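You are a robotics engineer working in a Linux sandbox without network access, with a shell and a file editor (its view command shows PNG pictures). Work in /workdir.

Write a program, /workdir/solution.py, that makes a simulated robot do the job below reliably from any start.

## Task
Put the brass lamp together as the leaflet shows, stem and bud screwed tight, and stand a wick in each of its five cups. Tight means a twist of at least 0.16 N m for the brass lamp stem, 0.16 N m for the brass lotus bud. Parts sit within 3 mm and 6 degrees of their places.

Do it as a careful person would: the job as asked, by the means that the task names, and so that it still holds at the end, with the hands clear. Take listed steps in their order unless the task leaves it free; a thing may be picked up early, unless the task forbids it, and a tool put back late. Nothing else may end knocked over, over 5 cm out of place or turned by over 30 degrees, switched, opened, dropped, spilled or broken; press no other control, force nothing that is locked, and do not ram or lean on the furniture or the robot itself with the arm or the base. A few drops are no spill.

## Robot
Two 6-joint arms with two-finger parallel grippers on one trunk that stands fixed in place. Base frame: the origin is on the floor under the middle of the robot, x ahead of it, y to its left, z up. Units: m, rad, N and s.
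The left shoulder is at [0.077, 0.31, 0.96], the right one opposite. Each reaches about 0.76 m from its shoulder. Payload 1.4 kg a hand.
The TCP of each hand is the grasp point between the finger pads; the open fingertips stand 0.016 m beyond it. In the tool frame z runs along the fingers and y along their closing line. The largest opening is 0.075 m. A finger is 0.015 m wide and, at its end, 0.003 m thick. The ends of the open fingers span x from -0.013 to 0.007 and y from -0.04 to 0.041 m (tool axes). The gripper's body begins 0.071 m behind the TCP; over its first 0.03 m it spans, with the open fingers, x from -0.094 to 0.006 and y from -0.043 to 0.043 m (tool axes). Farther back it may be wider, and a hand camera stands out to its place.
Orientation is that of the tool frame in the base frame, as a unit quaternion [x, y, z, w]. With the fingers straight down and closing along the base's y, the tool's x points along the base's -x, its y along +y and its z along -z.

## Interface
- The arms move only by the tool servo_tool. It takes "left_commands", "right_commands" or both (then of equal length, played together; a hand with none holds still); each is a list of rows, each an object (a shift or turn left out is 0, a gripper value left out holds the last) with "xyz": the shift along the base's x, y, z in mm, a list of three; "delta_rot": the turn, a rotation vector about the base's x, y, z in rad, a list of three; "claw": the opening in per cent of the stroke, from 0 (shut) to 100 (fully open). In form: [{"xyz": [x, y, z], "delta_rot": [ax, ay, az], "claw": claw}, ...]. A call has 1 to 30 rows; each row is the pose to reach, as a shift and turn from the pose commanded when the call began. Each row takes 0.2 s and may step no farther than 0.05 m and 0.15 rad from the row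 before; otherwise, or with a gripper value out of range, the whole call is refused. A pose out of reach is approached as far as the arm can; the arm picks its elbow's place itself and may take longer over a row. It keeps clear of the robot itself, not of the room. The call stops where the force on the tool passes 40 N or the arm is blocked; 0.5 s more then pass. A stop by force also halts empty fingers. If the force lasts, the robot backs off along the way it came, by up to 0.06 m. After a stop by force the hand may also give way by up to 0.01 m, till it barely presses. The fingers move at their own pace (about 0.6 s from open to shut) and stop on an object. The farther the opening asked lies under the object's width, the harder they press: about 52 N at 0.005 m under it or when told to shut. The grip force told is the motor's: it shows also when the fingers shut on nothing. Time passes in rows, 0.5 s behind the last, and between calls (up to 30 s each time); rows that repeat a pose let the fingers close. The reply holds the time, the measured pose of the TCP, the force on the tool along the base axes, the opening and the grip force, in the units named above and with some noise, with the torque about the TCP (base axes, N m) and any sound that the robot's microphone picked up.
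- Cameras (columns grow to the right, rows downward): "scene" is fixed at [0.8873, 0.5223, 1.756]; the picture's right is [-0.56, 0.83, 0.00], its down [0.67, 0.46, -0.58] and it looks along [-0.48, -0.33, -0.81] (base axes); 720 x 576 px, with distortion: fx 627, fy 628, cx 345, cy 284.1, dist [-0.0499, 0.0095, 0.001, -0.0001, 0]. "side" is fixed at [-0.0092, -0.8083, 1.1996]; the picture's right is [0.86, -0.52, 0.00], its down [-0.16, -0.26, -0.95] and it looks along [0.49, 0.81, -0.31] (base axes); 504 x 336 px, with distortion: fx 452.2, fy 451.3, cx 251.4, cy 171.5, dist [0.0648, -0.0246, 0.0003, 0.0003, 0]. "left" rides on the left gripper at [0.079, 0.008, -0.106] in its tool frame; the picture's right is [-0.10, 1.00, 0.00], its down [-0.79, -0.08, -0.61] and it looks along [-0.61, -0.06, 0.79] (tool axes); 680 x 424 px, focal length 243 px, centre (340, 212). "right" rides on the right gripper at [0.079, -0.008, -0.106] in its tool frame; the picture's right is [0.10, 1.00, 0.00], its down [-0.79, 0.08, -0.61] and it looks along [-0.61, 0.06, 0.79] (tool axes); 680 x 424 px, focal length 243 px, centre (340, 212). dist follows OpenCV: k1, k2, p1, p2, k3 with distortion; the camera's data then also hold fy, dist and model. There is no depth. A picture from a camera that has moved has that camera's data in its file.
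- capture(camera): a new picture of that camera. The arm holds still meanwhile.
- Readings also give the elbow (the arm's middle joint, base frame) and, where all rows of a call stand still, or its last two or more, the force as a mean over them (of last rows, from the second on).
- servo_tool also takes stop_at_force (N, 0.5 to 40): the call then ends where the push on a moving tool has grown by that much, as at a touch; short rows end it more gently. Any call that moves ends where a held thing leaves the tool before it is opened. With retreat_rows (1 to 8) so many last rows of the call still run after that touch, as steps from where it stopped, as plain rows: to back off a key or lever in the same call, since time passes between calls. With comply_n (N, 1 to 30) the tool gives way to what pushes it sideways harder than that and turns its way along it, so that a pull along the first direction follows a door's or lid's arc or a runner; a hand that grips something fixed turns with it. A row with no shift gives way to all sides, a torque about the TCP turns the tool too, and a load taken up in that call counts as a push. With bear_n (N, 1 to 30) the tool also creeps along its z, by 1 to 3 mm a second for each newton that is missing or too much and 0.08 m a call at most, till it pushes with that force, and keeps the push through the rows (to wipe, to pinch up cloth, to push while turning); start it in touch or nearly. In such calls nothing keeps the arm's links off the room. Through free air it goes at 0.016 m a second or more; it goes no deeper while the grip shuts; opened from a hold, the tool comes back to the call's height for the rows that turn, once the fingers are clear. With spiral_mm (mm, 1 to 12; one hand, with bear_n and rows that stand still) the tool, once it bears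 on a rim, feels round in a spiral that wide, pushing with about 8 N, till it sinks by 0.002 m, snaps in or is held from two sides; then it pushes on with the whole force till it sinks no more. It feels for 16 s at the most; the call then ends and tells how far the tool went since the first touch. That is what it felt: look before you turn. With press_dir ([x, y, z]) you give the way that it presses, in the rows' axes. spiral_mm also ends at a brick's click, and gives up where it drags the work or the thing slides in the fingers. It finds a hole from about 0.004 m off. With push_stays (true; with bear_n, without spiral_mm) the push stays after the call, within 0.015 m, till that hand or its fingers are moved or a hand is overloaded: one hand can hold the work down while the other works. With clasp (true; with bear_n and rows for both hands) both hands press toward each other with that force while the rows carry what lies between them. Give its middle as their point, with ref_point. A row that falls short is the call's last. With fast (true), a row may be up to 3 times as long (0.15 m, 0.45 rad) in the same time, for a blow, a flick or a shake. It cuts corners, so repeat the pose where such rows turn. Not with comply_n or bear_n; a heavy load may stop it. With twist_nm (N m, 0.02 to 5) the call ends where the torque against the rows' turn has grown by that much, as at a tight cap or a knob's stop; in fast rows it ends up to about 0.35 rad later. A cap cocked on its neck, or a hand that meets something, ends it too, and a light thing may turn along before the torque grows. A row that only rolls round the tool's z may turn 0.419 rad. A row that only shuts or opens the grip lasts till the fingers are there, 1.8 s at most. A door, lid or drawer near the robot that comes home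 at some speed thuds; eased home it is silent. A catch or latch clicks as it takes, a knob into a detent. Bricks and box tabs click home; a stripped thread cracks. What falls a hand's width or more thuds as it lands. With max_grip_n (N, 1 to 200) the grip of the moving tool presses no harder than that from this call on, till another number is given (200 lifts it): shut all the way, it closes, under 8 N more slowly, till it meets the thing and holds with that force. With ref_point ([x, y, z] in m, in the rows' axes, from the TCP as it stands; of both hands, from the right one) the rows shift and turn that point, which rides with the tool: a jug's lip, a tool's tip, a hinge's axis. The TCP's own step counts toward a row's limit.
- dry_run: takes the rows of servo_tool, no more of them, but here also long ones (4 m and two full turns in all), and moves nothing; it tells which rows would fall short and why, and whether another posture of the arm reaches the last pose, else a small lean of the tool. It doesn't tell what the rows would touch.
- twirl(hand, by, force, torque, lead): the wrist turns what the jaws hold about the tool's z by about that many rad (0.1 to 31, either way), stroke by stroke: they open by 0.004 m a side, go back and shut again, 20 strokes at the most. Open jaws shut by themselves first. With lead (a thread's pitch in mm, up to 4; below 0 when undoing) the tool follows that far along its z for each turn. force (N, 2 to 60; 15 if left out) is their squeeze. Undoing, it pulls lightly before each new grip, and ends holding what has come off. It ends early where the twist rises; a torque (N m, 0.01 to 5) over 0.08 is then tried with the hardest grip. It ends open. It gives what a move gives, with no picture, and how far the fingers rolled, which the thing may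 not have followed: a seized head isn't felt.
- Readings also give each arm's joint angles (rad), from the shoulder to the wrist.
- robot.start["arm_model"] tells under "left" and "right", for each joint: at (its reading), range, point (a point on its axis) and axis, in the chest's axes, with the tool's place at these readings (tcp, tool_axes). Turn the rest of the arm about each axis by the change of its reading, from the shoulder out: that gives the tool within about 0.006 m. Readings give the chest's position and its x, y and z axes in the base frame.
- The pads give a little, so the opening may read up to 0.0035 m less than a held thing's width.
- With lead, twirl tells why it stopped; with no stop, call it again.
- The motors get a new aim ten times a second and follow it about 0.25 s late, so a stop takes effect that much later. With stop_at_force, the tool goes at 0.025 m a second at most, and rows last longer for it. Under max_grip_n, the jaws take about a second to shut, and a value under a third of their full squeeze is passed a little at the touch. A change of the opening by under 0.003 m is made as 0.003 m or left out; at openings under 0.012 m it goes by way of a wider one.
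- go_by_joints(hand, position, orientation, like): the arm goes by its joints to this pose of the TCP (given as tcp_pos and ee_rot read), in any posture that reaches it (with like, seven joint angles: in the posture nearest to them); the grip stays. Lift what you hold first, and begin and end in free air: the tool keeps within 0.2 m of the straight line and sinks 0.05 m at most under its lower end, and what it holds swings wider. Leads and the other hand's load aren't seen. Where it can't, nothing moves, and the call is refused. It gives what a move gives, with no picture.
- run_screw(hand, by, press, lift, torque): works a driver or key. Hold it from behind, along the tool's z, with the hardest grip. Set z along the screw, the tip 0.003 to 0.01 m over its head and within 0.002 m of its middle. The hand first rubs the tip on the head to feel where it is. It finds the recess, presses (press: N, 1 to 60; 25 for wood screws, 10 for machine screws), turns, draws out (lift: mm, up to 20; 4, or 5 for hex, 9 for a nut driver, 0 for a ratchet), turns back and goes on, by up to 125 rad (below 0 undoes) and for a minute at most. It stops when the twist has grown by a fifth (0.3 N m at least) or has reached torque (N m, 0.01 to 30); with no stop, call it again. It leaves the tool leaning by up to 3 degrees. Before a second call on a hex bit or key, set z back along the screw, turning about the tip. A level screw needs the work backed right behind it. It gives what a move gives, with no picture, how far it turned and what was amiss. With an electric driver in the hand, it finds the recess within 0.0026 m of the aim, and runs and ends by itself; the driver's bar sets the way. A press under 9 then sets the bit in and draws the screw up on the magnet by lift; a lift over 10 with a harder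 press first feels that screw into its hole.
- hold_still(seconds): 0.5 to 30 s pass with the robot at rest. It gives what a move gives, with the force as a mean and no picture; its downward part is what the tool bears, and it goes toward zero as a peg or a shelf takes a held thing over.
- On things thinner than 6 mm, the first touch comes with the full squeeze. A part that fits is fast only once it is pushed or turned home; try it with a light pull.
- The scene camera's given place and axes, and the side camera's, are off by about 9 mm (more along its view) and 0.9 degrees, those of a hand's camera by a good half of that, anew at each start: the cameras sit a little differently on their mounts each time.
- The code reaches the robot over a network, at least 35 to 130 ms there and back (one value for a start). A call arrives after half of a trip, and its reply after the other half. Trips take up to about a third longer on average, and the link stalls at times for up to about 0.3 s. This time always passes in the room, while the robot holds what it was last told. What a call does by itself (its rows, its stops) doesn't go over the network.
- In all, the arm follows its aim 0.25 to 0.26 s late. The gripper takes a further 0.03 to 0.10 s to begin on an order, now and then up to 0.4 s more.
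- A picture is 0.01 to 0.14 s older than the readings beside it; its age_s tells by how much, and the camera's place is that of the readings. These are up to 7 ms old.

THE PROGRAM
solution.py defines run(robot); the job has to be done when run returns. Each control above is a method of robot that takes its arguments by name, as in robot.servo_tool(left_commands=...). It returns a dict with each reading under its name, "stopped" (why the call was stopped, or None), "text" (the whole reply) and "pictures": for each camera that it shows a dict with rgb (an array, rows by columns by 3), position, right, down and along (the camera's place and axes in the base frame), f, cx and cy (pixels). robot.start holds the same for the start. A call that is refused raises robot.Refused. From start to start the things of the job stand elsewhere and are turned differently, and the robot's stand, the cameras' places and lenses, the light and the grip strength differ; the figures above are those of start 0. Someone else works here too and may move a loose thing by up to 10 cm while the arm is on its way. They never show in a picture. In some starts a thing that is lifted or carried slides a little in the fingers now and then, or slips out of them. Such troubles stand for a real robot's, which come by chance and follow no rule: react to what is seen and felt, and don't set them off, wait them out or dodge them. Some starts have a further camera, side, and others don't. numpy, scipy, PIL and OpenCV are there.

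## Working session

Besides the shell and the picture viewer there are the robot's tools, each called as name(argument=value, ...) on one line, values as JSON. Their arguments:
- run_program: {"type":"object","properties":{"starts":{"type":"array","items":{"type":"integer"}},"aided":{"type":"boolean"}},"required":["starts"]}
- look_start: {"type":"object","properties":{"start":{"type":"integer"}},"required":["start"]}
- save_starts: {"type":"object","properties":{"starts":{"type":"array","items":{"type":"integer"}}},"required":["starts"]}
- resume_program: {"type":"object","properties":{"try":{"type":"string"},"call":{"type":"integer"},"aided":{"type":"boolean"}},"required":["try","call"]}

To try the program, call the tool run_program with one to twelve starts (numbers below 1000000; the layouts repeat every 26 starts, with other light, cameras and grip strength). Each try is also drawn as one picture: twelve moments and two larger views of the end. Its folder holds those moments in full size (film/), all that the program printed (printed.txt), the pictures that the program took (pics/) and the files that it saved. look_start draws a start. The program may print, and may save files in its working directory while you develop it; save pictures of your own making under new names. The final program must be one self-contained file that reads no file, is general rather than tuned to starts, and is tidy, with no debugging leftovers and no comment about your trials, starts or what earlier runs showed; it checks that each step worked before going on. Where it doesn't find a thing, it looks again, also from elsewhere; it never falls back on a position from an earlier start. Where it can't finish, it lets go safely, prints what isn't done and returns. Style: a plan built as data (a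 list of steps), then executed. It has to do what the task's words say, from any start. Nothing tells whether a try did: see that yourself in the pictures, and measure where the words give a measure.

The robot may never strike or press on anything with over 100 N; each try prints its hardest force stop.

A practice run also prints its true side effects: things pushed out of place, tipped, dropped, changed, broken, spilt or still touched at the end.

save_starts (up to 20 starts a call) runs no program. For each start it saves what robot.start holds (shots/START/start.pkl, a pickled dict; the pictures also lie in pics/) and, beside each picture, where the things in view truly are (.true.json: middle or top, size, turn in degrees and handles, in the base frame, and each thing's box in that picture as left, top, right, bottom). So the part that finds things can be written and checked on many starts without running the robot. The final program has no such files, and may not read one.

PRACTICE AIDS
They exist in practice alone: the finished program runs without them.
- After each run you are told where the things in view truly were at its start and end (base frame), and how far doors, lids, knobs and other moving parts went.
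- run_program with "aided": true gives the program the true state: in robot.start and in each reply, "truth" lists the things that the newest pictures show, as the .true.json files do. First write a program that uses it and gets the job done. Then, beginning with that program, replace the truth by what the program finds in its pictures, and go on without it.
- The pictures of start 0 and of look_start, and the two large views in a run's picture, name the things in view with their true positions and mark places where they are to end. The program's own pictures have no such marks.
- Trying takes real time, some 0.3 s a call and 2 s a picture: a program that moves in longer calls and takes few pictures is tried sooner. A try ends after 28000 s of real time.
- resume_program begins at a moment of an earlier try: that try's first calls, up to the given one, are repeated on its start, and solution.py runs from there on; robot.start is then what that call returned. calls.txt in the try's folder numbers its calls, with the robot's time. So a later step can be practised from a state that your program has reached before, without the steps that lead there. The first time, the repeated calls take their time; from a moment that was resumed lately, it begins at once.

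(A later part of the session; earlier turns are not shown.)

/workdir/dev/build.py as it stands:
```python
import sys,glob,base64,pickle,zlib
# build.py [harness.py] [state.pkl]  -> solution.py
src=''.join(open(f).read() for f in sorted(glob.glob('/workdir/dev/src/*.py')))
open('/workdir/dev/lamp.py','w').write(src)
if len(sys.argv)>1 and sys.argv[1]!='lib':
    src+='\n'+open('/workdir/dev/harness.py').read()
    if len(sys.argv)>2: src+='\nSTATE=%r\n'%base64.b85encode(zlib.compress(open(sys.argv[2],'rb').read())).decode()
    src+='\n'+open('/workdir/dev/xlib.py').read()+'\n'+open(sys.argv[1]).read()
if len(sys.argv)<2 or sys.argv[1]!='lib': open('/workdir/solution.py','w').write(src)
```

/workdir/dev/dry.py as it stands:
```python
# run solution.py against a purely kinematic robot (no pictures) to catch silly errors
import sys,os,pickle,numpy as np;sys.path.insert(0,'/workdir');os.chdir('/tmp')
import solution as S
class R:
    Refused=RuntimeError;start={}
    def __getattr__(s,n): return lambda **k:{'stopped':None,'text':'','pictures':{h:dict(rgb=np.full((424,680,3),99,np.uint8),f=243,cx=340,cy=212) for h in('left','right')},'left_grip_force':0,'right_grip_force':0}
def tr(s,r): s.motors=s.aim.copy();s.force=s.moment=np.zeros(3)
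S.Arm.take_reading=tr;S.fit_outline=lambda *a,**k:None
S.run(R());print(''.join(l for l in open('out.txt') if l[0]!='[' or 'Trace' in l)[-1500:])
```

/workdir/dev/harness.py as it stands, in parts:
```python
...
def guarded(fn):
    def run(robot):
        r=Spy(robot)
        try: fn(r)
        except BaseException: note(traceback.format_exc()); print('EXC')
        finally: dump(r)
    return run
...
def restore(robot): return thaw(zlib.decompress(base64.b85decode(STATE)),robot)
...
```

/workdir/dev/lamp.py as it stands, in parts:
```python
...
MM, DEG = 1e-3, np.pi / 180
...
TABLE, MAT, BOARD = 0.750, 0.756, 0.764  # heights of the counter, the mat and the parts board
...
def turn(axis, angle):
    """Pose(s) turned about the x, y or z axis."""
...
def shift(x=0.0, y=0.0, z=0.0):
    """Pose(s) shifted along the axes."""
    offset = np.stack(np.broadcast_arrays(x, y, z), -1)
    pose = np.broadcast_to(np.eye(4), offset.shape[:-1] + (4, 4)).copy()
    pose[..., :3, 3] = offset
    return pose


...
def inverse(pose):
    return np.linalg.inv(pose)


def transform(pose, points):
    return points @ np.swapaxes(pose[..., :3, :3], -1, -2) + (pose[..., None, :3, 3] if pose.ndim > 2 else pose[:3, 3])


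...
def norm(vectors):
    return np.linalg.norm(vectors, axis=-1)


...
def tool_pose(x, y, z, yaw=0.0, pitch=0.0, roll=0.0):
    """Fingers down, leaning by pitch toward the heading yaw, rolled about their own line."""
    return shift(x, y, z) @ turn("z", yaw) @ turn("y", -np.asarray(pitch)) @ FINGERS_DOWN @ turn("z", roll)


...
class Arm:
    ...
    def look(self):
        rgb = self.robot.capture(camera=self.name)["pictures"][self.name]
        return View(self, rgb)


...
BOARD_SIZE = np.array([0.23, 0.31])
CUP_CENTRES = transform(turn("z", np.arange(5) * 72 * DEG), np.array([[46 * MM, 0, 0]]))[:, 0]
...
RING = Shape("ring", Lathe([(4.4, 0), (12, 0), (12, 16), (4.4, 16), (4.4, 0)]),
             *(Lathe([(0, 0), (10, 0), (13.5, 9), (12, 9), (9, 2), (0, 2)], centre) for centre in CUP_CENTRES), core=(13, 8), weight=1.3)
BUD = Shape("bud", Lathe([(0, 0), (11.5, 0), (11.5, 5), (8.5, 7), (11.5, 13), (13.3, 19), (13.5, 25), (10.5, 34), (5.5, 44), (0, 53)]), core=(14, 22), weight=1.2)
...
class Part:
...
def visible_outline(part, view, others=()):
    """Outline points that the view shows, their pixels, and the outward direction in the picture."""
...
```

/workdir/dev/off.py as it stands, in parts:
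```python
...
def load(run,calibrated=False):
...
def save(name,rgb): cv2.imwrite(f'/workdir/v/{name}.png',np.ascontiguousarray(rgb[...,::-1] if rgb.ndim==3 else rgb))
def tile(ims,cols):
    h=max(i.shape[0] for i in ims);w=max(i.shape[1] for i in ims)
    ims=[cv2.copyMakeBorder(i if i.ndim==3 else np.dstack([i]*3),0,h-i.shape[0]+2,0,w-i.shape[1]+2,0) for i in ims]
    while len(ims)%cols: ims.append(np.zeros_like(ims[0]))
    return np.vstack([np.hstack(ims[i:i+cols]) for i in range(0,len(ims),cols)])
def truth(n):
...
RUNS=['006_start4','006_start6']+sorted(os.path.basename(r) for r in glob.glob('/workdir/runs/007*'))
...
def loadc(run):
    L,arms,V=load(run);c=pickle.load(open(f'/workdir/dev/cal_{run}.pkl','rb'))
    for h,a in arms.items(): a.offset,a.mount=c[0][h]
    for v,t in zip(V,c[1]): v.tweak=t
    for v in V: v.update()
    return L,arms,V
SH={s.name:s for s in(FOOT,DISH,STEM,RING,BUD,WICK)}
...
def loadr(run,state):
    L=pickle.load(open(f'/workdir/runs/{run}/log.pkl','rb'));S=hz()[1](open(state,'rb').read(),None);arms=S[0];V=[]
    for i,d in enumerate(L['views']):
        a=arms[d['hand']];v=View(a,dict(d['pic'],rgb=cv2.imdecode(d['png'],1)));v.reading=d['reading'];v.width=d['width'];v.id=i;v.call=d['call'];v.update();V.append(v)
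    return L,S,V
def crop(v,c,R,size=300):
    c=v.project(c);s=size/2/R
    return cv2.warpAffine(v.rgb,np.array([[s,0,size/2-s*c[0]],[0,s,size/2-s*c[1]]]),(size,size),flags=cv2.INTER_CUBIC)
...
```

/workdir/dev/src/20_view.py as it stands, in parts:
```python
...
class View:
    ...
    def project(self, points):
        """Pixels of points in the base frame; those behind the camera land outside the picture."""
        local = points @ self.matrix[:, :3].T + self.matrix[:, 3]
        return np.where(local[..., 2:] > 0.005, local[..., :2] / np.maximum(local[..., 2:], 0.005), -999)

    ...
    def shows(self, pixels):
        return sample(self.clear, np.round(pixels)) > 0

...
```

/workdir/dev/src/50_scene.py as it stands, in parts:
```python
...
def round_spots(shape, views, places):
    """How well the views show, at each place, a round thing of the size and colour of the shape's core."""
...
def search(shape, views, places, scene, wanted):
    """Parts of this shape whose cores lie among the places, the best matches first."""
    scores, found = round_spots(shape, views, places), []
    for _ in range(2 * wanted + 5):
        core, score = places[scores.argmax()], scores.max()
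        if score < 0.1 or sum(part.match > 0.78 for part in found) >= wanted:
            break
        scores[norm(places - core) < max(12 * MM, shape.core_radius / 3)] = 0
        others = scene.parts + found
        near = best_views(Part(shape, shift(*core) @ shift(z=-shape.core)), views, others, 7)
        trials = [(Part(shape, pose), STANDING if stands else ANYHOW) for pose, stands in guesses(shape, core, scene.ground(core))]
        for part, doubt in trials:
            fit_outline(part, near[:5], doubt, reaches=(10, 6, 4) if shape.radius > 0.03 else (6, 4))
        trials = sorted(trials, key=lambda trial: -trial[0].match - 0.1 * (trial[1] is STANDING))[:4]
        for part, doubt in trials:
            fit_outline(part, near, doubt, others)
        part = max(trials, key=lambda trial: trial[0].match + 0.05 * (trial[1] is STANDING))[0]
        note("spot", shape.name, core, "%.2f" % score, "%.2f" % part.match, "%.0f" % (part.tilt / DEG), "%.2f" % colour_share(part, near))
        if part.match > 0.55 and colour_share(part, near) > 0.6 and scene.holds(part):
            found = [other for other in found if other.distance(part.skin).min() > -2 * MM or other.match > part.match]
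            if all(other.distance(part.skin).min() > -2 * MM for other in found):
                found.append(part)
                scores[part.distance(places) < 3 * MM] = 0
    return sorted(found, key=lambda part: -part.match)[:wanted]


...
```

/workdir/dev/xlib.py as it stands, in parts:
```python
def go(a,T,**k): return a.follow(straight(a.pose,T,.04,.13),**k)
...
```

```bash
cd /workdir && cat layouts.txt | cut -c1-260 | head -60; cat dev/x_m4.py
```

```text
== 0 [0.8873, 0.5223, 1.756] True
   brass drip dish        (0.595, -0.01, 0.771) [0.12, 0.12, 0.014] -90.0 0 [0.764, 0.778]
   brass lamp foot        (0.552, 0.174, 0.784) [0.116, 0.116, 0.068] -66.0 0 [0.75, 0.818]
   brass lamp stem        (0.625, -0.21, 0.827) [0.027, 0.027, 0.127] -90.0 0 [0.764, 0.891]
   brass lotus bud        (0.47, -0.123, 0.777) [0.027, 0.027, 0.053] -165.0 90 [0.761, 0.793]
   cotton wick            (0.428, -0.196, 0.766) [0.015, 0.015, 0.031] -43.0 0 [0.75, 0.781]
   cotton wick            (0.455, -0.261, 0.766) [0.015, 0.015, 0.031] -61.0 0 [0.75, 0.781]
   cotton wick            (0.456, 0.032, 0.779) [0.015, 0.015, 0.031] 176.0 0 [0.764, 0.795]
   cotton wick            (0.501, 0.054, 0.779) [0.015, 0.015, 0.031] 169.0 0 [0.764, 0.795]
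   cotton wick            (0.551, -0.237, 0.779) [0.015, 0.015, 0.031] -89.0 0 [0.764, 0.795]
   five-cup lamp ring     (0.555, -0.13, 0.772) [0.114, 0.111, 0.016] -90.0 0 [0.764, 0.78]
   lamp leaflet           (0.549, 0.515, 0.883) [0.42, 0.193, 0.265] -85.0 0 [0.75, 1.015]
   sponge                 (0.5, -0.59, 0.766) None None None None
== 1 [0.8085, 0.7877, 1.5723] True
   brass drip dish        (0.445, 0.04, 0.771) [0.12, 0.12, 0.014] -90.0 0 [0.764, 0.778]
   brass lamp foot        (0.459, 0.229, 0.784) [0.116, 0.116, 0.068] -135.0 0 [0.75, 0.818]
   brass lamp stem        (0.475, -0.16, 0.827) [0.027, 0.027, 0.127] -90.0 0 [0.764, 0.891]
   brass lotus bud        (0.496, -0.1, 0.777) [0.027, 0.027, 0.053] -88.0 90 [0.761, 0.793]
   carousel switch        (0.624, -0.379, 0.802) None None None None
   cotton wick            (0.276, -0.171, 0.766) [0.015, 0.015, 0.031] 171.0 0 [0.75, 0.781]
   cotton wick            (0.291, 0.124, 0.766) [0.015, 0.015, 0.031] 138.0 0 [0.75, 0.781]
   cotton wick            (0.338, 0.105, 0.779) [0.015, 0.015, 0.031] 17.0 0 [0.764, 0.795]
   cotton wick            (0.362, -0.001, 0.779) [0.015, 0.015, 0.031] 75.0 0 [0.764, 0.795]
   cotton wick            (0.401, -0.219, 0.756) [0.015, 0.015, 0.031] 12.0 94 [0.746, 0.767]
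   five-cup lamp ring     (0.406, -0.08, 0.772) [0.114, 0.111, 0.016] -90.0 0 [0.764, 0.78]
   lamp parts board       (0.405, -0.045, 0.762) [0.31, 0.23, 0.025] -90.0 0 [0.75, 0.775]
   lights switch          (0.625, -0.426, 0.802) None None None None
   speed dial             (0.625, -0.493, 0.813) None None None None
   sponge                 (0.35, -0.54, 0.766) None None None None
   yellow sari doll       (0.642, 0.101, 0.841) [0.085, 0.075, 0.17] 90.0 0 [0.756, 0.926]
== 2 [0.8728, -0.5902, 1.4981] True
   brass drip dish        (0.474, 0.059, 0.771) [0.12, 0.12, 0.014] 9.0 0 [0.764, 0.778]
   brass lamp foot        (0.429, 0.253, 0.784) [0.116, 0.116, 0.068] -159.0 0 [0.75, 0.818]
   brass lamp stem        (0.475, -0.16, 0.827) [0.027, 0.027, 0.127] -90.0 0 [0.764, 0.891]
   brass lotus bud        (0.542, -0.12, 0.769) [0.027, 0.027, 0.053] -10.0 96 [0.748, 0.789]
   carousel switch        (0.624, -0.379, 0.802) None None None None
   cotton wick            (0.335, 0.121, 0.766) [0.015, 0.015, 0.031] -48.0 0 [0.75, 0.781]
   cotton wick            (0.35, -0.209, 0.766) [0.015, 0.015, 0.031] -38.0 0 [0.75, 0.781]
   cotton wick            (0.376, 0.066, 0.779) [0.015, 0.015, 0.031] 57.0 0 [0.764, 0.795]
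   cotton wick            (0.383, -0.227, 0.756) [0.015, 0.015, 0.031] 156.0 99 [0.744, 0.768]
   cotton wick            (0.438, -0.161, 0.779) [0.015, 0.015, 0.031] -15.0 0 [0.764, 0.795]
   five-cup lamp ring     (0.406, -0.08, 0.772) [0.114, 0.111, 0.016] -90.0 0 [0.764, 0.78]
   lamp parts board       (0.405, -0.045, 0.762) [0.31, 0.23, 0.025] -90.0 0 [0.75, 0.775]
   lights switch          (0.625, -0.426, 0.802) None None None None
   speed dial             (0.625, -0.493, 0.813) None None None None
   sponge                 (0.35, -0.54, 0.766) None None None None
   yellow sari doll       (0.642, 0.101, 0.841) [0.085, 0.075, 0.17] 90.0 0 [0.756, 0.926]
== 3 [1.0056, 0.7029, 1.4388] True
   brass drip dish        (0.491, -0.112, 0.771) [0.12, 0.12, 0.014] -91.0 0 [0.764, 0.778]
   brass lamp foot        (0.436, 0.069, 0.784) [0.116, 0.116, 0.068] -51.0 0 [0.75, 0.818]
   brass lamp stem        (0.518, -0.313, 0.827) [0.027, 0.027, 0.127] -91.0 0 [0.764, 0.891]
   brass lotus bud        (0.576, -0.293, 0.765) [0.027, 0.027, 0.053] -53.0 112 [0.738, 0.791]
   cotton wick            (0.311, -0.112, 0.757) [0.015, 0.015, 0.031] 90.0 91 [0.746, 0.768]
   cotton wick            (0.365, -0.244, 0.779) [0.015, 0.015, 0.031] -140.0 0 [0.764, 0.795]
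   cotton wick            (0.39, -0.15, 0.779) [0.015, 0.015, 0.031] 149.0 0 [0.764, 0.795]
   cotton wick            (0.403, -0.102, 0.779) [0.015, 0.015, 0.031] -156.0 0 [0.764, 0.795]
   cotton wick            (0.572, -0.228, 0.766) [0.015, 0.015, 0.031] -173.0 0 [0.75, 0.781]
   five-cup lamp ring     (0.45, -0.232, 0.772) [0.114, 0.111, 0.016] -91.0 0 [0.764, 0.78]
   lamp leaflet           (0.429, 0.401, 0.883) [0.42, 0.193, 0.265] -92.0 0 [0.75, 1.015]
   lamp parts board       (0.45, -0.197, 0.762) [0.31, 0.23, 0.025] -91.0 0 [0.75, 0.775]
def main(robot):
    arms,P,grip=restore(robot);r,l=arms['right'],arms['left'];g=lambda s:[p for p in P if p.shape is s][0];a=l
    foot,dish,stem=g(FOOT),g(DISH),g(STEM)
    foot.pose=shift(0,-.002)@foot.pose;stem.pose=foot.pose@shift(z=.0595)
    az=head(a,foot.middle);G=lambda d,dz=0:gpose(stem,.092+dz,az+d,15*DEG,.004)
    go(a,tool_pose(.30,.22,1.0,-.3,.5),opening=.045);go(a,G(0,.06));v=a.look();go(a,G(1.5,.06));refit(stem,[v,a.look()],(.003,.003,.002,.002,.002,.1));stem.pose=shift(*stem.pose[:3,3]);base=stem.pose@shift(z=-.0595)
    go(r,tool_pose(.31,.0,.87,1.0,1.1));r.look()
    go(a,G(1.7,.06));slow(a,G(1.7),.01);total=0
    for s in range(10):
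        a.burden[:]=0;settle(a,G(1.7));claw(a,0);grip=inverse(a.pose)@stem.pose;a.burden_point=grip[:3,3];a.burden[2]=1.5
        for k in range(4):
            ds=1.7-.6*(k+np.linspace(.2,1,5));a.follow([G(d) for d in ds]);total+=.6;prep(a,'turn %.1f'%total,grip,base)
        stem.pose[2,3]=(a.pose@grip)[2,3]
        bear(a,0);claw(a,.04);r.look();a.follow([G(d) for d in np.linspace(-.7,1.7,20)])
    checkpoint('tight',(arms,P,grip))
run=guarded(main)
```

View /workdir/start0/pics/000_scene.png

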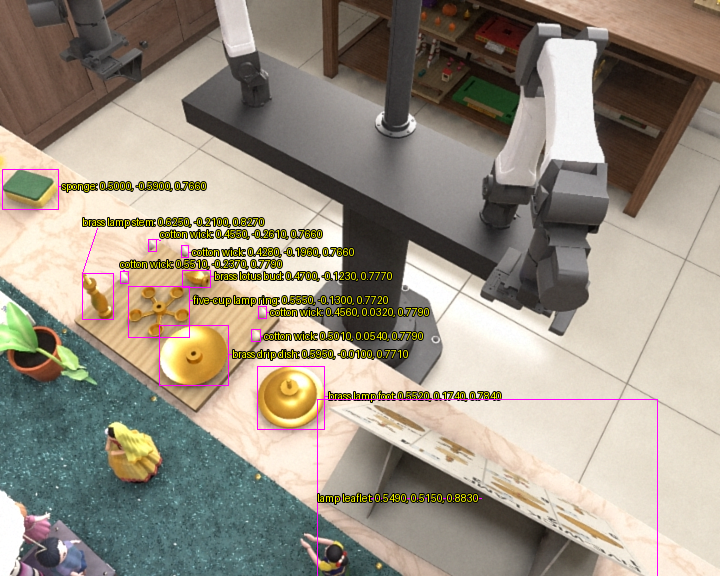

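```bash
cd /workdir/dev && python - <<'E'
import re
p='src/50_scene.py';s=open(p).read()
s=s.replace('''    scores, found = round_spots(shape, views, places), []
''','''    scores, found = round_spots(shape, views, places), []
    if shape is RING:
        hubs, cups = np.argsort(scores)[-1500:], transform(turn("z", np.arange(0, 72, 4) * DEG), CUP_CENTRES)
        around = round_spots(shape, views, (places[hubs, None, None] + cups).reshape(-1, 3))
        scores[hubs] += 2 * around.reshape(len(hubs), -1, 5).mean(2).max(1)
''')
open(p,'w').write(s)
E
export OMP_NUM_THREADS=1 OPENBLAS_NUM_THREADS=1; python build.py lib && time python det.py
```

```text
4 t[ 1.  1.  0. 13.  4.  3.  8.] yaw 0.2 shift [-7.  3.  2.] board (0.443-0.085j) -2.8 n=9
    f0.83(-0,1,1;0) d0.87(1,-0,0;0) r0.71(5,-1,-0;0) s0.82(1,0,0;0) w0.91(-0,-1,2;0) w0.91(1,-1,1;178) w0.86(-1,-1,2;178) w0.83(-0,-1,2;0) w0.62(-2,4,6;34)
6 t[1. 1. 0. 3. 5. 1. 4.] yaw -1.4 shift [-12.   9.   1.] board (0.497-0.109j) -3.4 n=10
    f0.81(0,0,-1;1) d0.85(0,0,-1;0) r0.80(3,-1,0;0) s0.90(-1,0,0;0) b0.93(-0,-0,-1;178) w0.90(-1,-0,2;0) w0.89(-1,-0,2;0) w0.89(2,0,1;10) w0.88(-1,-0,3;0) w0.80(2,-1,1;44)
0 t[1. 1. 0. 4. 5. 2. 9.] yaw 0.1 shift [ 1. -2.  1.] board (0.551-0.096j) -0.4 n=10
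    f0.84(0,0,-0;1) d0.79(1,0,-0;0) r0.82(6,-0,-1;1) s0.92(0,0,0;0) b0.91(0,-0,-0;178) w0.93(-1,0,2;0) w0.88(-1,-0,2;0) w0.86(-1,-0,2;0) w0.80(0,-0,1;0) w0.72(-0,0,1;0)
1 t[1. 3. 0. 3. 6. 3. 8.] yaw 0.9 shift [-7. -5.  1.] board (0.405-0.047j) 0.4 n=10
    f0.76(0,-1,-1;1) d0.90(1,-1,-0;0) r0.79(4,-1,-0;0) s0.83(1,-1,1;0) b0.92(1,-1,-2;179) w0.90(-0,-1,1;0) w0.87(-0,-1,0;0) w0.78(1,-2,0;0) w0.77(-0,-2,0;0) w0.76(-3,10,8;139)
12 t[1. 1. 0. 3. 4. 3. 5.] yaw 2.3 shift [ -3. -16.   1.] board (0.501-0.146j) -0.2 n=10
    f0.85(1,1,0;1) d0.85(1,0,-0;0) r0.82(-3,1,0;0) s0.84(0,0,0;0) b0.88(1,-1,2;178) w0.93(-1,0,2;0) w0.92(-1,0,2;153) w0.90(-0,-0,2;0) w0.90(0,-0,1;0) w0.81(0,-0,1;0)
14 t[1. 1. 0. 3. 4. 2. 5.] yaw -0.2 shift [-7.  4.  0.] board (0.509-0.002j) 2.8 n=10
    f0.81(1,-0,-1;1) d0.82(1,0,-0;0) r0.80(5,1,-1;1) s0.87(-0,0,-0;0) b0.93(0,-0,-0;180) w0.92(-0,-1,1;0) w0.90(-1,0,0;8) w0.90(0,-0,1;0) w0.90(-1,0,0;8) w0.88(-0,0,0;0)
17 t[1. 3. 0. 3. 6. 3. 4.] yaw -0.8 shift [-1.  7.  1.] board (0.452-0.008j) -3.8 n=9
    d0.88(1,0,0;0) r0.82(4,-0,-0;0) s0.87(0,-0,0;0) b0.86(-0,1,-1;3) w0.93(-1,-1,2;0) w0.93(0,-0,1;8) w0.91(-0,0,2;0) w0.91(1,-0,0;122) w0.89(-1,-1,2;3)
2 t[ 1.  1.  0. 11.  5.  3.  4.] yaw -0.0 shift [-5.  4.  1.] board (0.405-0.045j) 0.5 n=10
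    f0.80(0,1,0;1) d0.87(1,-0,0;1) r0.77(4,-0,-1;0) s0.85(-0,0,1;0) b0.97(-1,-0,-1;168) w0.91(-0,0,2;0) w0.90(-0,-0,2;0) w0.88(-0,-0,2;160) w0.79(-0,-1,0;0) w0.79(1,0,0;0)
25 t[1. 2. 0. 3. 5. 2. 7.] yaw -1.2 shift [13.  4.  1.] board (0.396-0.047j) 4.8 n=9
    d0.89(0,0,1;0) r0.80(4,1,1;0) s0.81(-0,0,1;0) b0.89(0,0,-1;178) w0.90(0,-0,1;0) w0.88(-0,-0,1;171) w0.87(0,-0,1;0) w0.86(0,-0,1;0) w0.68(-1,0,2;6)
3 t[1. 1. 0. 3. 3. 4. 7.] yaw -2.8 shift [ 7. 18.  2.] board (0.449-0.198j) -1.3 n=10
    f0.80(3,0,0;1) d0.90(1,-2,1;1) r0.81(5,-2,0;0) s0.86(-0,-1,1;0) b0.65(-5,10,10;72) w0.92(-0,-1,1;177) w0.92(1,-1,2;0) w0.88(1,-1,2;0) w0.84(-0,-2,1;0) w0.72(1,-2,1;0)
5 t[1. 2. 0. 3. 6. 4. 4.] yaw -1.8 shift [ 3. 15.  2.] board (0.411+0.023j) -3.3 n=10
    f0.73(-1,2,4;0) d0.83(2,-0,0;1) r0.83(5,0,1;1) s0.75(1,-1,0;1) b0.88(-0,0,0;176) w0.88(-0,-0,2;0) w0.87(-1,-0,4;0) w0.86(-1,-0,3;0) w0.81(0,-0,2;0) w0.79(-0,-0,2;0)
7 t[1. 1. 0. 3. 6. 2. 8.] yaw -1.1 shift [ 5. 10.  0.] board (0.453-0.045j) -0.1 n=9
    f0.79(0,1,-1;1) d0.90(0,-0,-0;1) r0.79(4,-1,0;0) b0.85(0,-0,-1;177) w0.94(2,0,0;148) w0.85(1,0,1;9) w0.83(-1,-0,2;0) w0.75(-0,-0,0;0) w0.71(-1,-0,-0;0)
8 t[1. 1. 0. 3. 6. 2. 4.] yaw 0.5 shift [-8. -3.  0.] board (0.404-0.095j) 0.0 n=10
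    f0.82(1,1,0;1) d0.90(0,-0,-0;0) r0.82(5,-0,1;0) s0.77(-0,0,-0;0) b0.92(0,-0,-0;180) w0.91(-0,-0,1;0) w0.88(-0,-0,0;0) w0.88(-0,0,-0;1) w0.86(-0,-0,1;0) w0.84(0,-0,2;172)
9 t[1. 1. 0. 3. 5. 4. 5.] yaw 2.3 shift [-13. -20.   1.] board (0.503-0.196j) -0.7 n=10
    f0.82(1,-1,2;0) d0.88(1,-1,0;0) r0.84(5,-1,0;1) s0.89(-1,-1,1;0) b0.96(0,-0,-1;167) w0.89(0,-1,2;0) w0.85(-1,-1,1;0) w0.85(0,-1,1;0) w0.84(-0,7,-3;109) w0.82(-1,-0,1;156)
real	2m38.133s
user	4m50.958s
sys	0m2.475s
```

```bash
cd /workdir/dev && cat > t1.py <<'E'
from off import *
for n in range(26):
    T=truth(n);ring=[t for t in T if 'ring' in t[0]][0];yaw=(ring[2]+90)*DEG
    stem=[t for t in T if 'stem' in t[0]][0]
    B=shift(*stem[1][:2],0)@turn('z',yaw)@shift(-.07,.115)
    o=''
    for nm,c,y,t in T:
        if ('wick' in nm or 'bud' in nm):
            l=transform(inverse(B),c);e=abs(l[:2])-BOARD_SIZE/2
            if abs(e.max())<.02 and (e.max()>-.006) : o+=' %s(%.0f,%.0f,z%.0f,t%.0f,gap%.0f)'%(nm.split()[-1][0],l[0]*1e3,l[1]*1e3,(c[2]-TABLE)*1e3,t,e.max()*1e3)
    f=[t for t in T if 'foot' in t[0]][0][1]
    print(n,'B %.3f %.3f %.0f'%(B[0,3],B[1,3],yaw/DEG),'F %.3f %.3f'%tuple(f[:2]),o)
E
python t1.py
```

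```text
0 B 0.555 -0.095 0 F 0.552 0.174  w(-127,-101,z16,t0,gap12) w(-100,-166,z16,t0,gap11)
1 B 0.405 -0.045 0 F 0.459 0.229  w(-129,-126,z16,t0,gap14) w(-114,169,z16,t0,gap14) w(-67,150,z29,t0,gap-5) w(-4,-174,z6,t94,gap19)
2 B 0.405 -0.045 0 F 0.429 0.253  w(-70,166,z16,t0,gap11) w(-55,-164,z16,t0,gap9)
3 B 0.450 -0.197 -1 F 0.436 0.069  b(128,-94,z15,t112,gap13) w(123,-29,z16,t0,gap8)
4 B 0.445 -0.083 -3 F 0.422 0.216  b(128,-90,z13,t90,gap13) w(-97,-163,z16,t0,gap8)
5 B 0.410 0.022 -3 F 0.385 0.302  w(-112,112,z29,t0,gap-3) w(100,-153,z29,t0,gap-2)
6 B 0.501 -0.109 -3 F 0.532 0.199  w(133,-54,z10,t73,gap18) w(132,-14,z11,t71,gap17)
7 B 0.455 -0.045 0 F 0.473 0.232  b(18,-152,z27,t90,gap-3) w(-86,169,z16,t0,gap14) w(-77,-168,z16,t0,gap13) w(110,-55,z29,t0,gap-5) w(131,-150,z15,t58,gap16) w(131,100,z14,t75,gap16)
8 B 0.405 -0.095 0 F 0.419 0.180  w(120,54,z18,t31,gap5)
9 B 0.505 -0.195 0 F 0.500 0.096  b(-26,168,z13,t96,gap13) w(-126,-147,z16,t0,gap11) w(120,-141,z18,t37,gap5)
10 B 0.403 -0.142 -1 F 0.421 0.141  w(120,128,z19,t23,gap5)
11 B 0.465 -0.151 0 F 0.472 0.157  w(-113,-152,z29,t0,gap-2) w(112,-53,z29,t0,gap-3)
12 B 0.624 -0.385 170 F 0.533 0.133  w(44,-168,z29,t0,gap13)
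13 B 0.451 -0.128 -2 F 0.431 0.124 
14 B 0.512 -0.002 2 F 0.534 0.289  w(52,173,z16,t0,gap18)
15 B 0.505 -0.095 0 F 0.557 0.216  w(-125,10,z16,t0,gap10) w(121,2,z19,t26,gap6)
16 B 0.403 -0.099 1 F 0.394 0.179  w(-127,-42,z16,t0,gap12) w(124,110,z16,t0,gap9)
17 B 0.453 -0.006 -4 F 0.518 0.326  b(-57,168,z13,t96,gap13) w(-133,-122,z6,t94,gap18)
18 B 0.405 -0.145 0 F 0.466 0.106  w(-52,167,z16,t0,gap12) w(113,-57,z29,t0,gap-2) w(120,40,z18,t31,gap5)
19 B 0.405 -0.045 0 F 0.429 0.234  w(-114,83,z29,t0,gap-1) w(120,-83,z19,t22,gap5)
20 B 0.457 -0.182 5 F 0.522 0.095  w(-113,-15,z29,t0,gap-2) w(60,-163,z16,t0,gap8)
21 B 0.455 -0.145 0 F 0.489 0.165  b(117,-101,z27,t90,gap2) w(102,-163,z16,t0,gap8)
22 B 0.555 -0.145 0 F 0.543 0.135  w(20,168,z16,t0,gap13)
23 B 0.409 -0.148 3 F 0.389 0.142  w(-134,-64,z7,t91,gap19) w(-106,163,z16,t0,gap8) w(-89,-153,z29,t0,gap-2)
24 B 0.459 -0.086 0 F 0.459 0.173  w(-125,-81,z16,t0,gap10) w(76,-163,z16,t0,gap8)
25 B 0.397 -0.047 5 F 0.477 0.276  w(-112,-132,z29,t0,gap-3)
```

```bash
cd /workdir/dev && cat x_close.py mk8.py; python - <<'E'
from off import *
for n,p,m in pickle.load(open('det_007_start8.pkl','rb')): print(n,p[:3,3],p[:3,2],'%.2f'%m)
E
```

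```text
SURVEY = {  # x, y, z, heading, lean, roll
    "right": [(0.33, -0.47, 0.97, -0.3, 0.3, 0.0), (0.37, -0.45, 0.88, 0.2, 0.25, 0.0), (0.28, -0.30, 1.04, 0.0, 0.6, 0.0),
              (0.40, -0.30, 0.96, 0.0, 0.1, 1.2), (0.52, -0.27, 0.95, 0.0, 0.25, 0.0), (0.43, -0.17, 0.98, 1.0, 0.35, 0.0),
              (0.27, -0.17, 0.95, 0.1, 0.05, 0.0), (0.38, -0.08, 0.96, 0.6, 0.15, -1.1), (0.47, -0.08, 0.955, 0.1, 0.3, 0.0),
              (0.35, 0.06, 0.97, 0.8, 0.3, 0.0)],
    "left": [(0.27, 0.28, 1.06, -0.1, 0.6, 0.0), (0.42, 0.2, 1.06, -0.2, 0.5, 0.0), (0.30, 0.10, 0.96, -0.2, 0.1, 0.0),
             (0.38, 0.06, 0.96, -0.6, 0.15, 1.1), (0.46, 0.05, 0.96, -0.1, 0.3, 0.0), (0.38, -0.03, 0.98, -1.2, 0.4, 0.0),
             (0.33, -0.04, 0.95, -0.8, 0.15, -0.9)]}

CLOSE=[(0.475,-0.27,0.83,90,55),(0.475,-0.27,0.875,90,60),(0.413,-0.285,0.80,100,45),(0.374,-0.28,0.795,90,45),(0.36,-0.20,0.82,57,35),(0.385,-0.13,0.83,0,0),(0.41,-0.01,0.83,20,6),(0.36,-0.055,0.82,28,45),(0.35,0.12,0.81,41,48),(0.385,0.15,0.85,41,28)]
def main(robot):
    arms={h:Arm(robot,h) for h in('left','right')}
    go=lambda a,T:a.follow(straight(a.pose,T,.04,.13))
    park=lambda a:go(a,tool_pose(.22,.36*a.side,1.0,0,.1))
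    park(arms['right']);V=[]
    for h in('left','right'):
        a=arms[h]
        for s in SURVEY[h]:
            go(a,tool_pose(*s));V.append(a.look())
        if h=='left': park(a)
    t=_time.time();calibrate(list(arms.values()),V);note('cal',_time.time()-t)
    for x,y,z,yaw,p in CLOSE:
        T=tool_pose(x,y,z,yaw*DEG,p*DEG);H=tool_pose(x,y,.97,yaw*DEG,p*DEG) if p>20 else tool_pose(x,y,.93,yaw*DEG,p*DEG)
        go(a,H);go(a,T);e=twist_between(a.pose,T)*1000;n=len(_CALLS);a.settle(T);note(e,twist_between(a.pose,T)*1000,len(_CALLS)-n);a.look();go(a,H)
    go(a,tool_pose(.36,-.16,1.02,75*DEG,55*DEG))
    l=arms['left']
    for roll in(0,-1.57,1.57):
        go(l,tool_pose(.36,.03,.97,0,0,roll));l.look();a.look()
    go(l,tool_pose(.36,.03,.98,-1.2,1.,0));l.look();a.look()
run=guarded(main)
from off import *
L,arms,V=loadc('007_start8');V=V[:17];P=true_parts(8)
ims=[]
for p in P:
    c0=p.middle.copy();vs=[v for v in V if v.shows(v.project(c0)) and norm(v.eye-c0)<.45]
    if p.shape is RING:
        tr=[Part(RING,p.pose@turn('z',a*DEG)) for a in(0,18,36,54)]
        for q in tr: fit_outline(q,vs,[.01,.01,.01,.002,.002,.2],reaches=(6,4,2))
        p.pose=max(tr,key=lambda q:q.match).pose
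    t=.002 if p.tilt<.01 else .1
    tr=[Part(p.shape,shift(-.006+dx,-.002+dy)@p.pose@(turn('x',0) if f==0 else shift(*p.shape.middle)@turn('x',np.pi)@shift(*-p.shape.middle))) for dx in(-.004,0,.004) for dy in(-.004,0,.004) for f in((0,1) if p.tilt>1 else (0,))] if p.shape is not RING else [p]
    for q in tr: fit_outline(q,vs,[.01,.01,.01,t,t,.2],reaches=(5,3,2,2))
    q=max(tr,key=lambda q:q.match);p.pose,p.match=q.pose,q.match
    ims+=[draw(p,v,size=200) for v in sorted(vs,key=lambda v:norm(v.eye-c0)/(visible_outline(p,v)[3]+.01))[:3]]
    print(p.shape.name,p.pose[:3,3],p.pose[:3,2],(p.middle-c0)/MM,p.match)
# replay the calls to recover aims
for a in arms.values(): a.take_reading(L['start']);a.aim=a.motors.copy()
for n,k,o in L['calls'][:36]:
    for h,a in arms.items():
        if h+'_commands' in k:
            r=k[h+'_commands'][-1];a.aim=a.backward(nudged(a.forward(a.aim),np.r_[np.array(r['xyz'])*MM,r['delta_rot']]))[0];a.take_reading(o)
for a in arms.values(): print((a.aim-a.motors)*1e3)
for a in arms.values(): a.burden=np.zeros(6);a.burden_point=np.zeros(3)
freeze,thaw=hz();open('s8.pkl','wb').write(freeze((arms,P)))
print(L['calls'][35][2]['text'])

save('a',tile(ims,6))
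foot [0.414 0.179 0.75 ] [-0.007 -0.021  1.   ] 0.82
dish [ 0.438 -0.013  0.764] [-0.001  0.001  1.   ] 0.90
ring [ 0.401 -0.133  0.765] [ 0.006 -0.     1.   ] 0.82
stem [ 0.466 -0.213  0.763] [ 0.006 -0.002  1.   ] 0.77
bud [ 0.414 -0.254  0.776] [-0.378  0.926  0.008] 0.92
wick [ 0.365 -0.243  0.764] [-0.     0.003  1.   ] 0.91
wick [ 0.484 -0.138  0.764] [0.004 0.001 1.   ] 0.88
wick [ 0.525 -0.044  0.754] [-0.509 -0.018  0.86 ] 0.88
wick [ 0.336 -0.022  0.764] [ 0.001 -0.     1.   ] 0.86
wick [ 0.272 -0.143  0.759] [-0.997  0.007 -0.072] 0.84
board [ 0.396 -0.098  0.764] [0. 0. 1.] 0.00
```

```bash
cd /workdir/dev && cat > t2.py <<'E'
from off import *
best=[]
for run in RUNS+['006_start12']:
    try: L,arms,V=loadc(run);D=pickle.load(open(f'det_{run}.pkl','rb'))
    except Exception as e: continue
    P=[Part(SH[n],p) for n,p,m in D if n in SH]
    for p in P:
        for v in V:
            if p.shape is RING and v.shows(v.project(p.middle)) and visible_outline(p,v)[3]>.5: best.append((norm(v.eye-p.middle),run,v.id,crop(v,p.middle,243*.07/norm(v.eye-p.middle)*1.15,400)))
best.sort(key=lambda b:b[0]);print([(round(b[0],3),b[1],b[2]) for b in best[:6]])
save('a',tile([b[3] for b in best[:6]],3))
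E
python t2.py; ls ../runs/005_start4 ../runs/005_start4/pics | head -60 | tr '\n' ' '
```

```text
[(np.float64(0.274), '007_start7', 15), (np.float64(0.278), '007_start5', 4), (np.float64(0.279), '007_start12', 11), (np.float64(0.286), '007_start9', 11), (np.float64(0.29), '007_start5', 5), (np.float64(0.292), '007_start17', 15)]
../runs/005_start4: calls.txt film film.png out.txt pics printed.txt solution.py  ../runs/005_start4/pics: 000_left.json 000_left.png 000_right.json 000_right.png 000_scene.json 000_scene.png 000_side.json 000_side.png 
```

View /workdir/v/a.png

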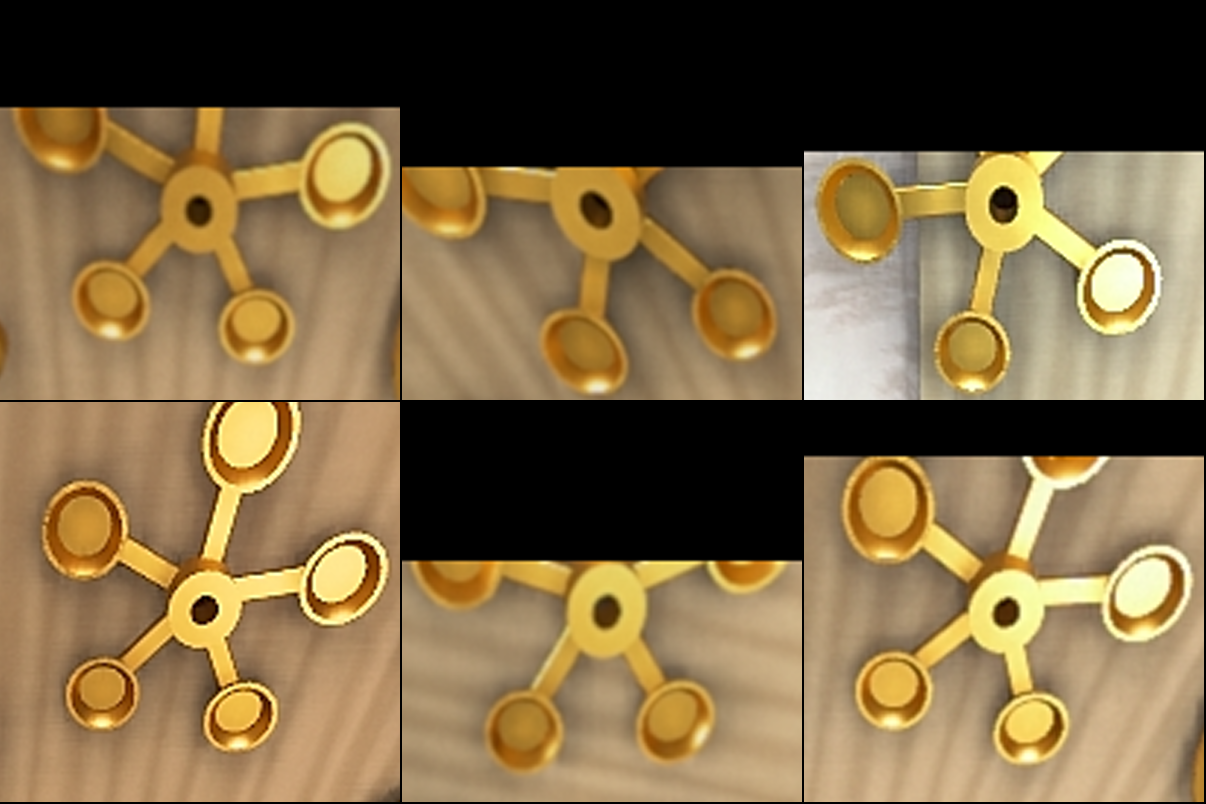

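```bash
cd /workdir/dev && cat > x_c2.py <<'E'
def main(robot):
    arms,P,grip=(list(restore(robot))+[0])[:3];r,l=arms['right'],arms['left']
    def at(a,x,y,z,h,p,roll=0): go(a,tool_pose(x,y,z,h*DEG,p*DEG,roll*DEG));a.look()
    go(r,tool_pose(.33,-.1,.95,.5,.3),opening=.075)
    for s in[(.40,-.133,.83,26,10),(.40,-.133,.82,26,55),(.385,-.12,.825,-20,45),(.39,-.14,.83,70,45),(.44,-.12,.83,26,30),(.39,-.2,.84,30,45),(.40,-.27,.815,0,48),(.37,-.27,.812,0,57),(.39,-.28,.815,60,50),(.39,-.29,.81,95,45),(.39,-.28,.845,0,10),(.33,-.2,.84,20,30),(.28,-.16,.81,50,35),(.275,-.15,.80,90,20)]: at(r,*s)
    go(r,tool_pose(.26,-.3,.95,0,.2));go(r,tool_pose(.2,-.45,1.0,-.6,.2))
    go(l,tool_pose(.3,.05,.95,-.6,.4),opening=.075)
    for s in[(.336,-.02,.82,-50,50),(.35,-.03,.815,-85,45),(.35,-.01,.83,-10,40),(.42,-.03,.83,-45,50),(.41,-.10,.83,-55,50),(.40,.10,.86,-30,50),(.40,.17,.86,-10,65),(.42,.19,.86,-60,45)]: at(l,*s)
run=guarded(main)
E
python build.py x_c2.py s8.pkl && python dry.py
```

```text
(no output)
```

resume_program(try="007_start8", call=36)

```text
start 8: the program ran to its end; ended at 110 s after 48 calls; force stops 0; side effects: none; picture: runs/014_start8/film.png
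truly, at the start (base frame, m): brass lamp foot middle [0.419, 0.18, 0.784], turned 116.0 degrees; brass drip dish middle [0.445, -0.01, 0.771], turned -90.0 degrees; five-cup lamp ring middle [0.405, -0.13, 0.772], turned -90.0 degrees; cotton wick middle [0.374, -0.24, 0.779], turned -162.0 degrees; cotton wick middle [0.493, -0.134, 0.779], turned -36.0 degrees; cotton wick middle [0.344, -0.02, 0.779], turned -144.0 degrees; cotton wick middle [0.525, -0.041, 0.768], turned -89.0 degrees; cotton wick middle [0.265, -0.141, 0.756], turned 91.0 degrees; brass lamp stem middle [0.475, -0.21, 0.827], turned -90.0 degrees; brass lotus bud middle [0.413, -0.226, 0.777], turned 22.0 degrees; sponge middle [0.35, -0.59, 0.766]; lamp parts board middle [0.405, -0.095, 0.762], turned -90.0 degrees; yellow sari doll middle [0.642, 0.051, 0.841], turned 90.0 degrees; lights switch middle [0.625, -0.476, 0.802], turned to 24.0 degrees (shut 0.0, open 24.0); carousel switch middle [0.624, -0.429, 0.802], turned to -0.0 degrees (shut 0.0, open 24.0); speed dial middle [0.625, -0.543, 0.813], turned to 60.0 degrees (shut 0.0, open 120.0)
truly, at the end (base frame, m): brass lamp foot middle [0.419, 0.18, 0.784], turned 116.0 degrees; brass drip dish middle [0.445, -0.01, 0.771], turned -90.0 degrees; five-cup lamp ring middle [0.405, -0.13, 0.772], turned -90.0 degrees; cotton wick middle [0.374, -0.24, 0.779], turned -162.0 degrees; cotton wick middle [0.493, -0.134, 0.779], turned -36.0 degrees; cotton wick middle [0.344, -0.02, 0.779], turned -144.0 degrees; cotton wick middle [0.525, -0.041, 0.768], turned -89.0 degrees; cotton wick middle [0.265, -0.141, 0.756], turned 91.0 degrees; brass lamp stem middle [0.475, -0.21, 0.827], turned -90.0 degrees; brass lotus bud middle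 [0.413, -0.226, 0.777], turned 22.0 degrees; yellow sari doll middle [0.642, 0.051, 0.841], turned 90.0 degrees; clay dancer figurine middle [0.591, 0.387, 0.823], turned 2.0 degrees; sponge middle [0.35, -0.59, 0.766]; lamp parts board middle [0.405, -0.095, 0.762], turned -90.0 degrees; lamp leaflet middle [0.396, 0.522, 0.883], turned -85.0 degrees; blue-frocked doll rider middle [0.806, 0.109, 0.868], turned to -0.0 degrees (shut -70.0, open 70.0)
truly, parts that move: lights switch turns from 0 (shut) to 24 (open) degrees: 24 at the start, 24 to 24 on the way, 24 at the end; carousel switch turns from 0 (shut) to 24 (open) degrees: -0 at the start, -0 to -0 on the way, -0 at the end; speed dial turns from 0 (shut) to 120 (open) degrees: 60 at the start, 60 to 60 on the way, 60 at the end; swing switch turns from 0 (shut) to 24 (open) degrees: -0 at the start, -0 to -0 on the way, -0 at the end; umbrella switch turns from 0 (shut) to 24 (open) degrees: -0 at the start, -0 to -0 on the way, -0 at the end; rose-frocked doll rider turns from -70 (shut) to 70 (open) degrees: -0 at the start, -0 to -0 on the way, -0 at the end; blue-frocked doll rider turns from -70 (shut) to 70 (open) degrees: -0 at the start, -0 to -0 on the way, -0 at the end
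```

```bash
cd /workdir/dev && cat > t3.py <<'E'
from off import *
L,S,V=loadr('014_start8','s8.pkl');arms,P=S[:2]
D=pickle.load(open('det_007_start8.pkl','rb'));P=[Part(SH[n],p) for n,p,m in D if n in SH]
ims=[]
for p in P:
    if p.shape in(RING,BUD) or p is P[5] or p is P[8]:
        vs=sorted([v for v in V if visible_outline(p,v,[q for q in P if q is not p])[3]>.5 and v.shows(v.project(p.middle))],key=lambda v:norm(v.eye-p.middle))[:(8 if p.shape is RING else 4 if p.shape is BUD else 2)]
        for v in vs:
            im=crop(v,p.middle,243*p.shape.reach*1.15/((p.middle-v.eye)@v.camera[:3,2]),330);cv2.putText(im,'%d %.2f'%(v.id,norm(v.eye-p.middle)),(2,12),0,.4,(255,0,0));ims.append(im)
save('a',tile(ims,4))
E
python t3.py
```

```text
(no output)
```

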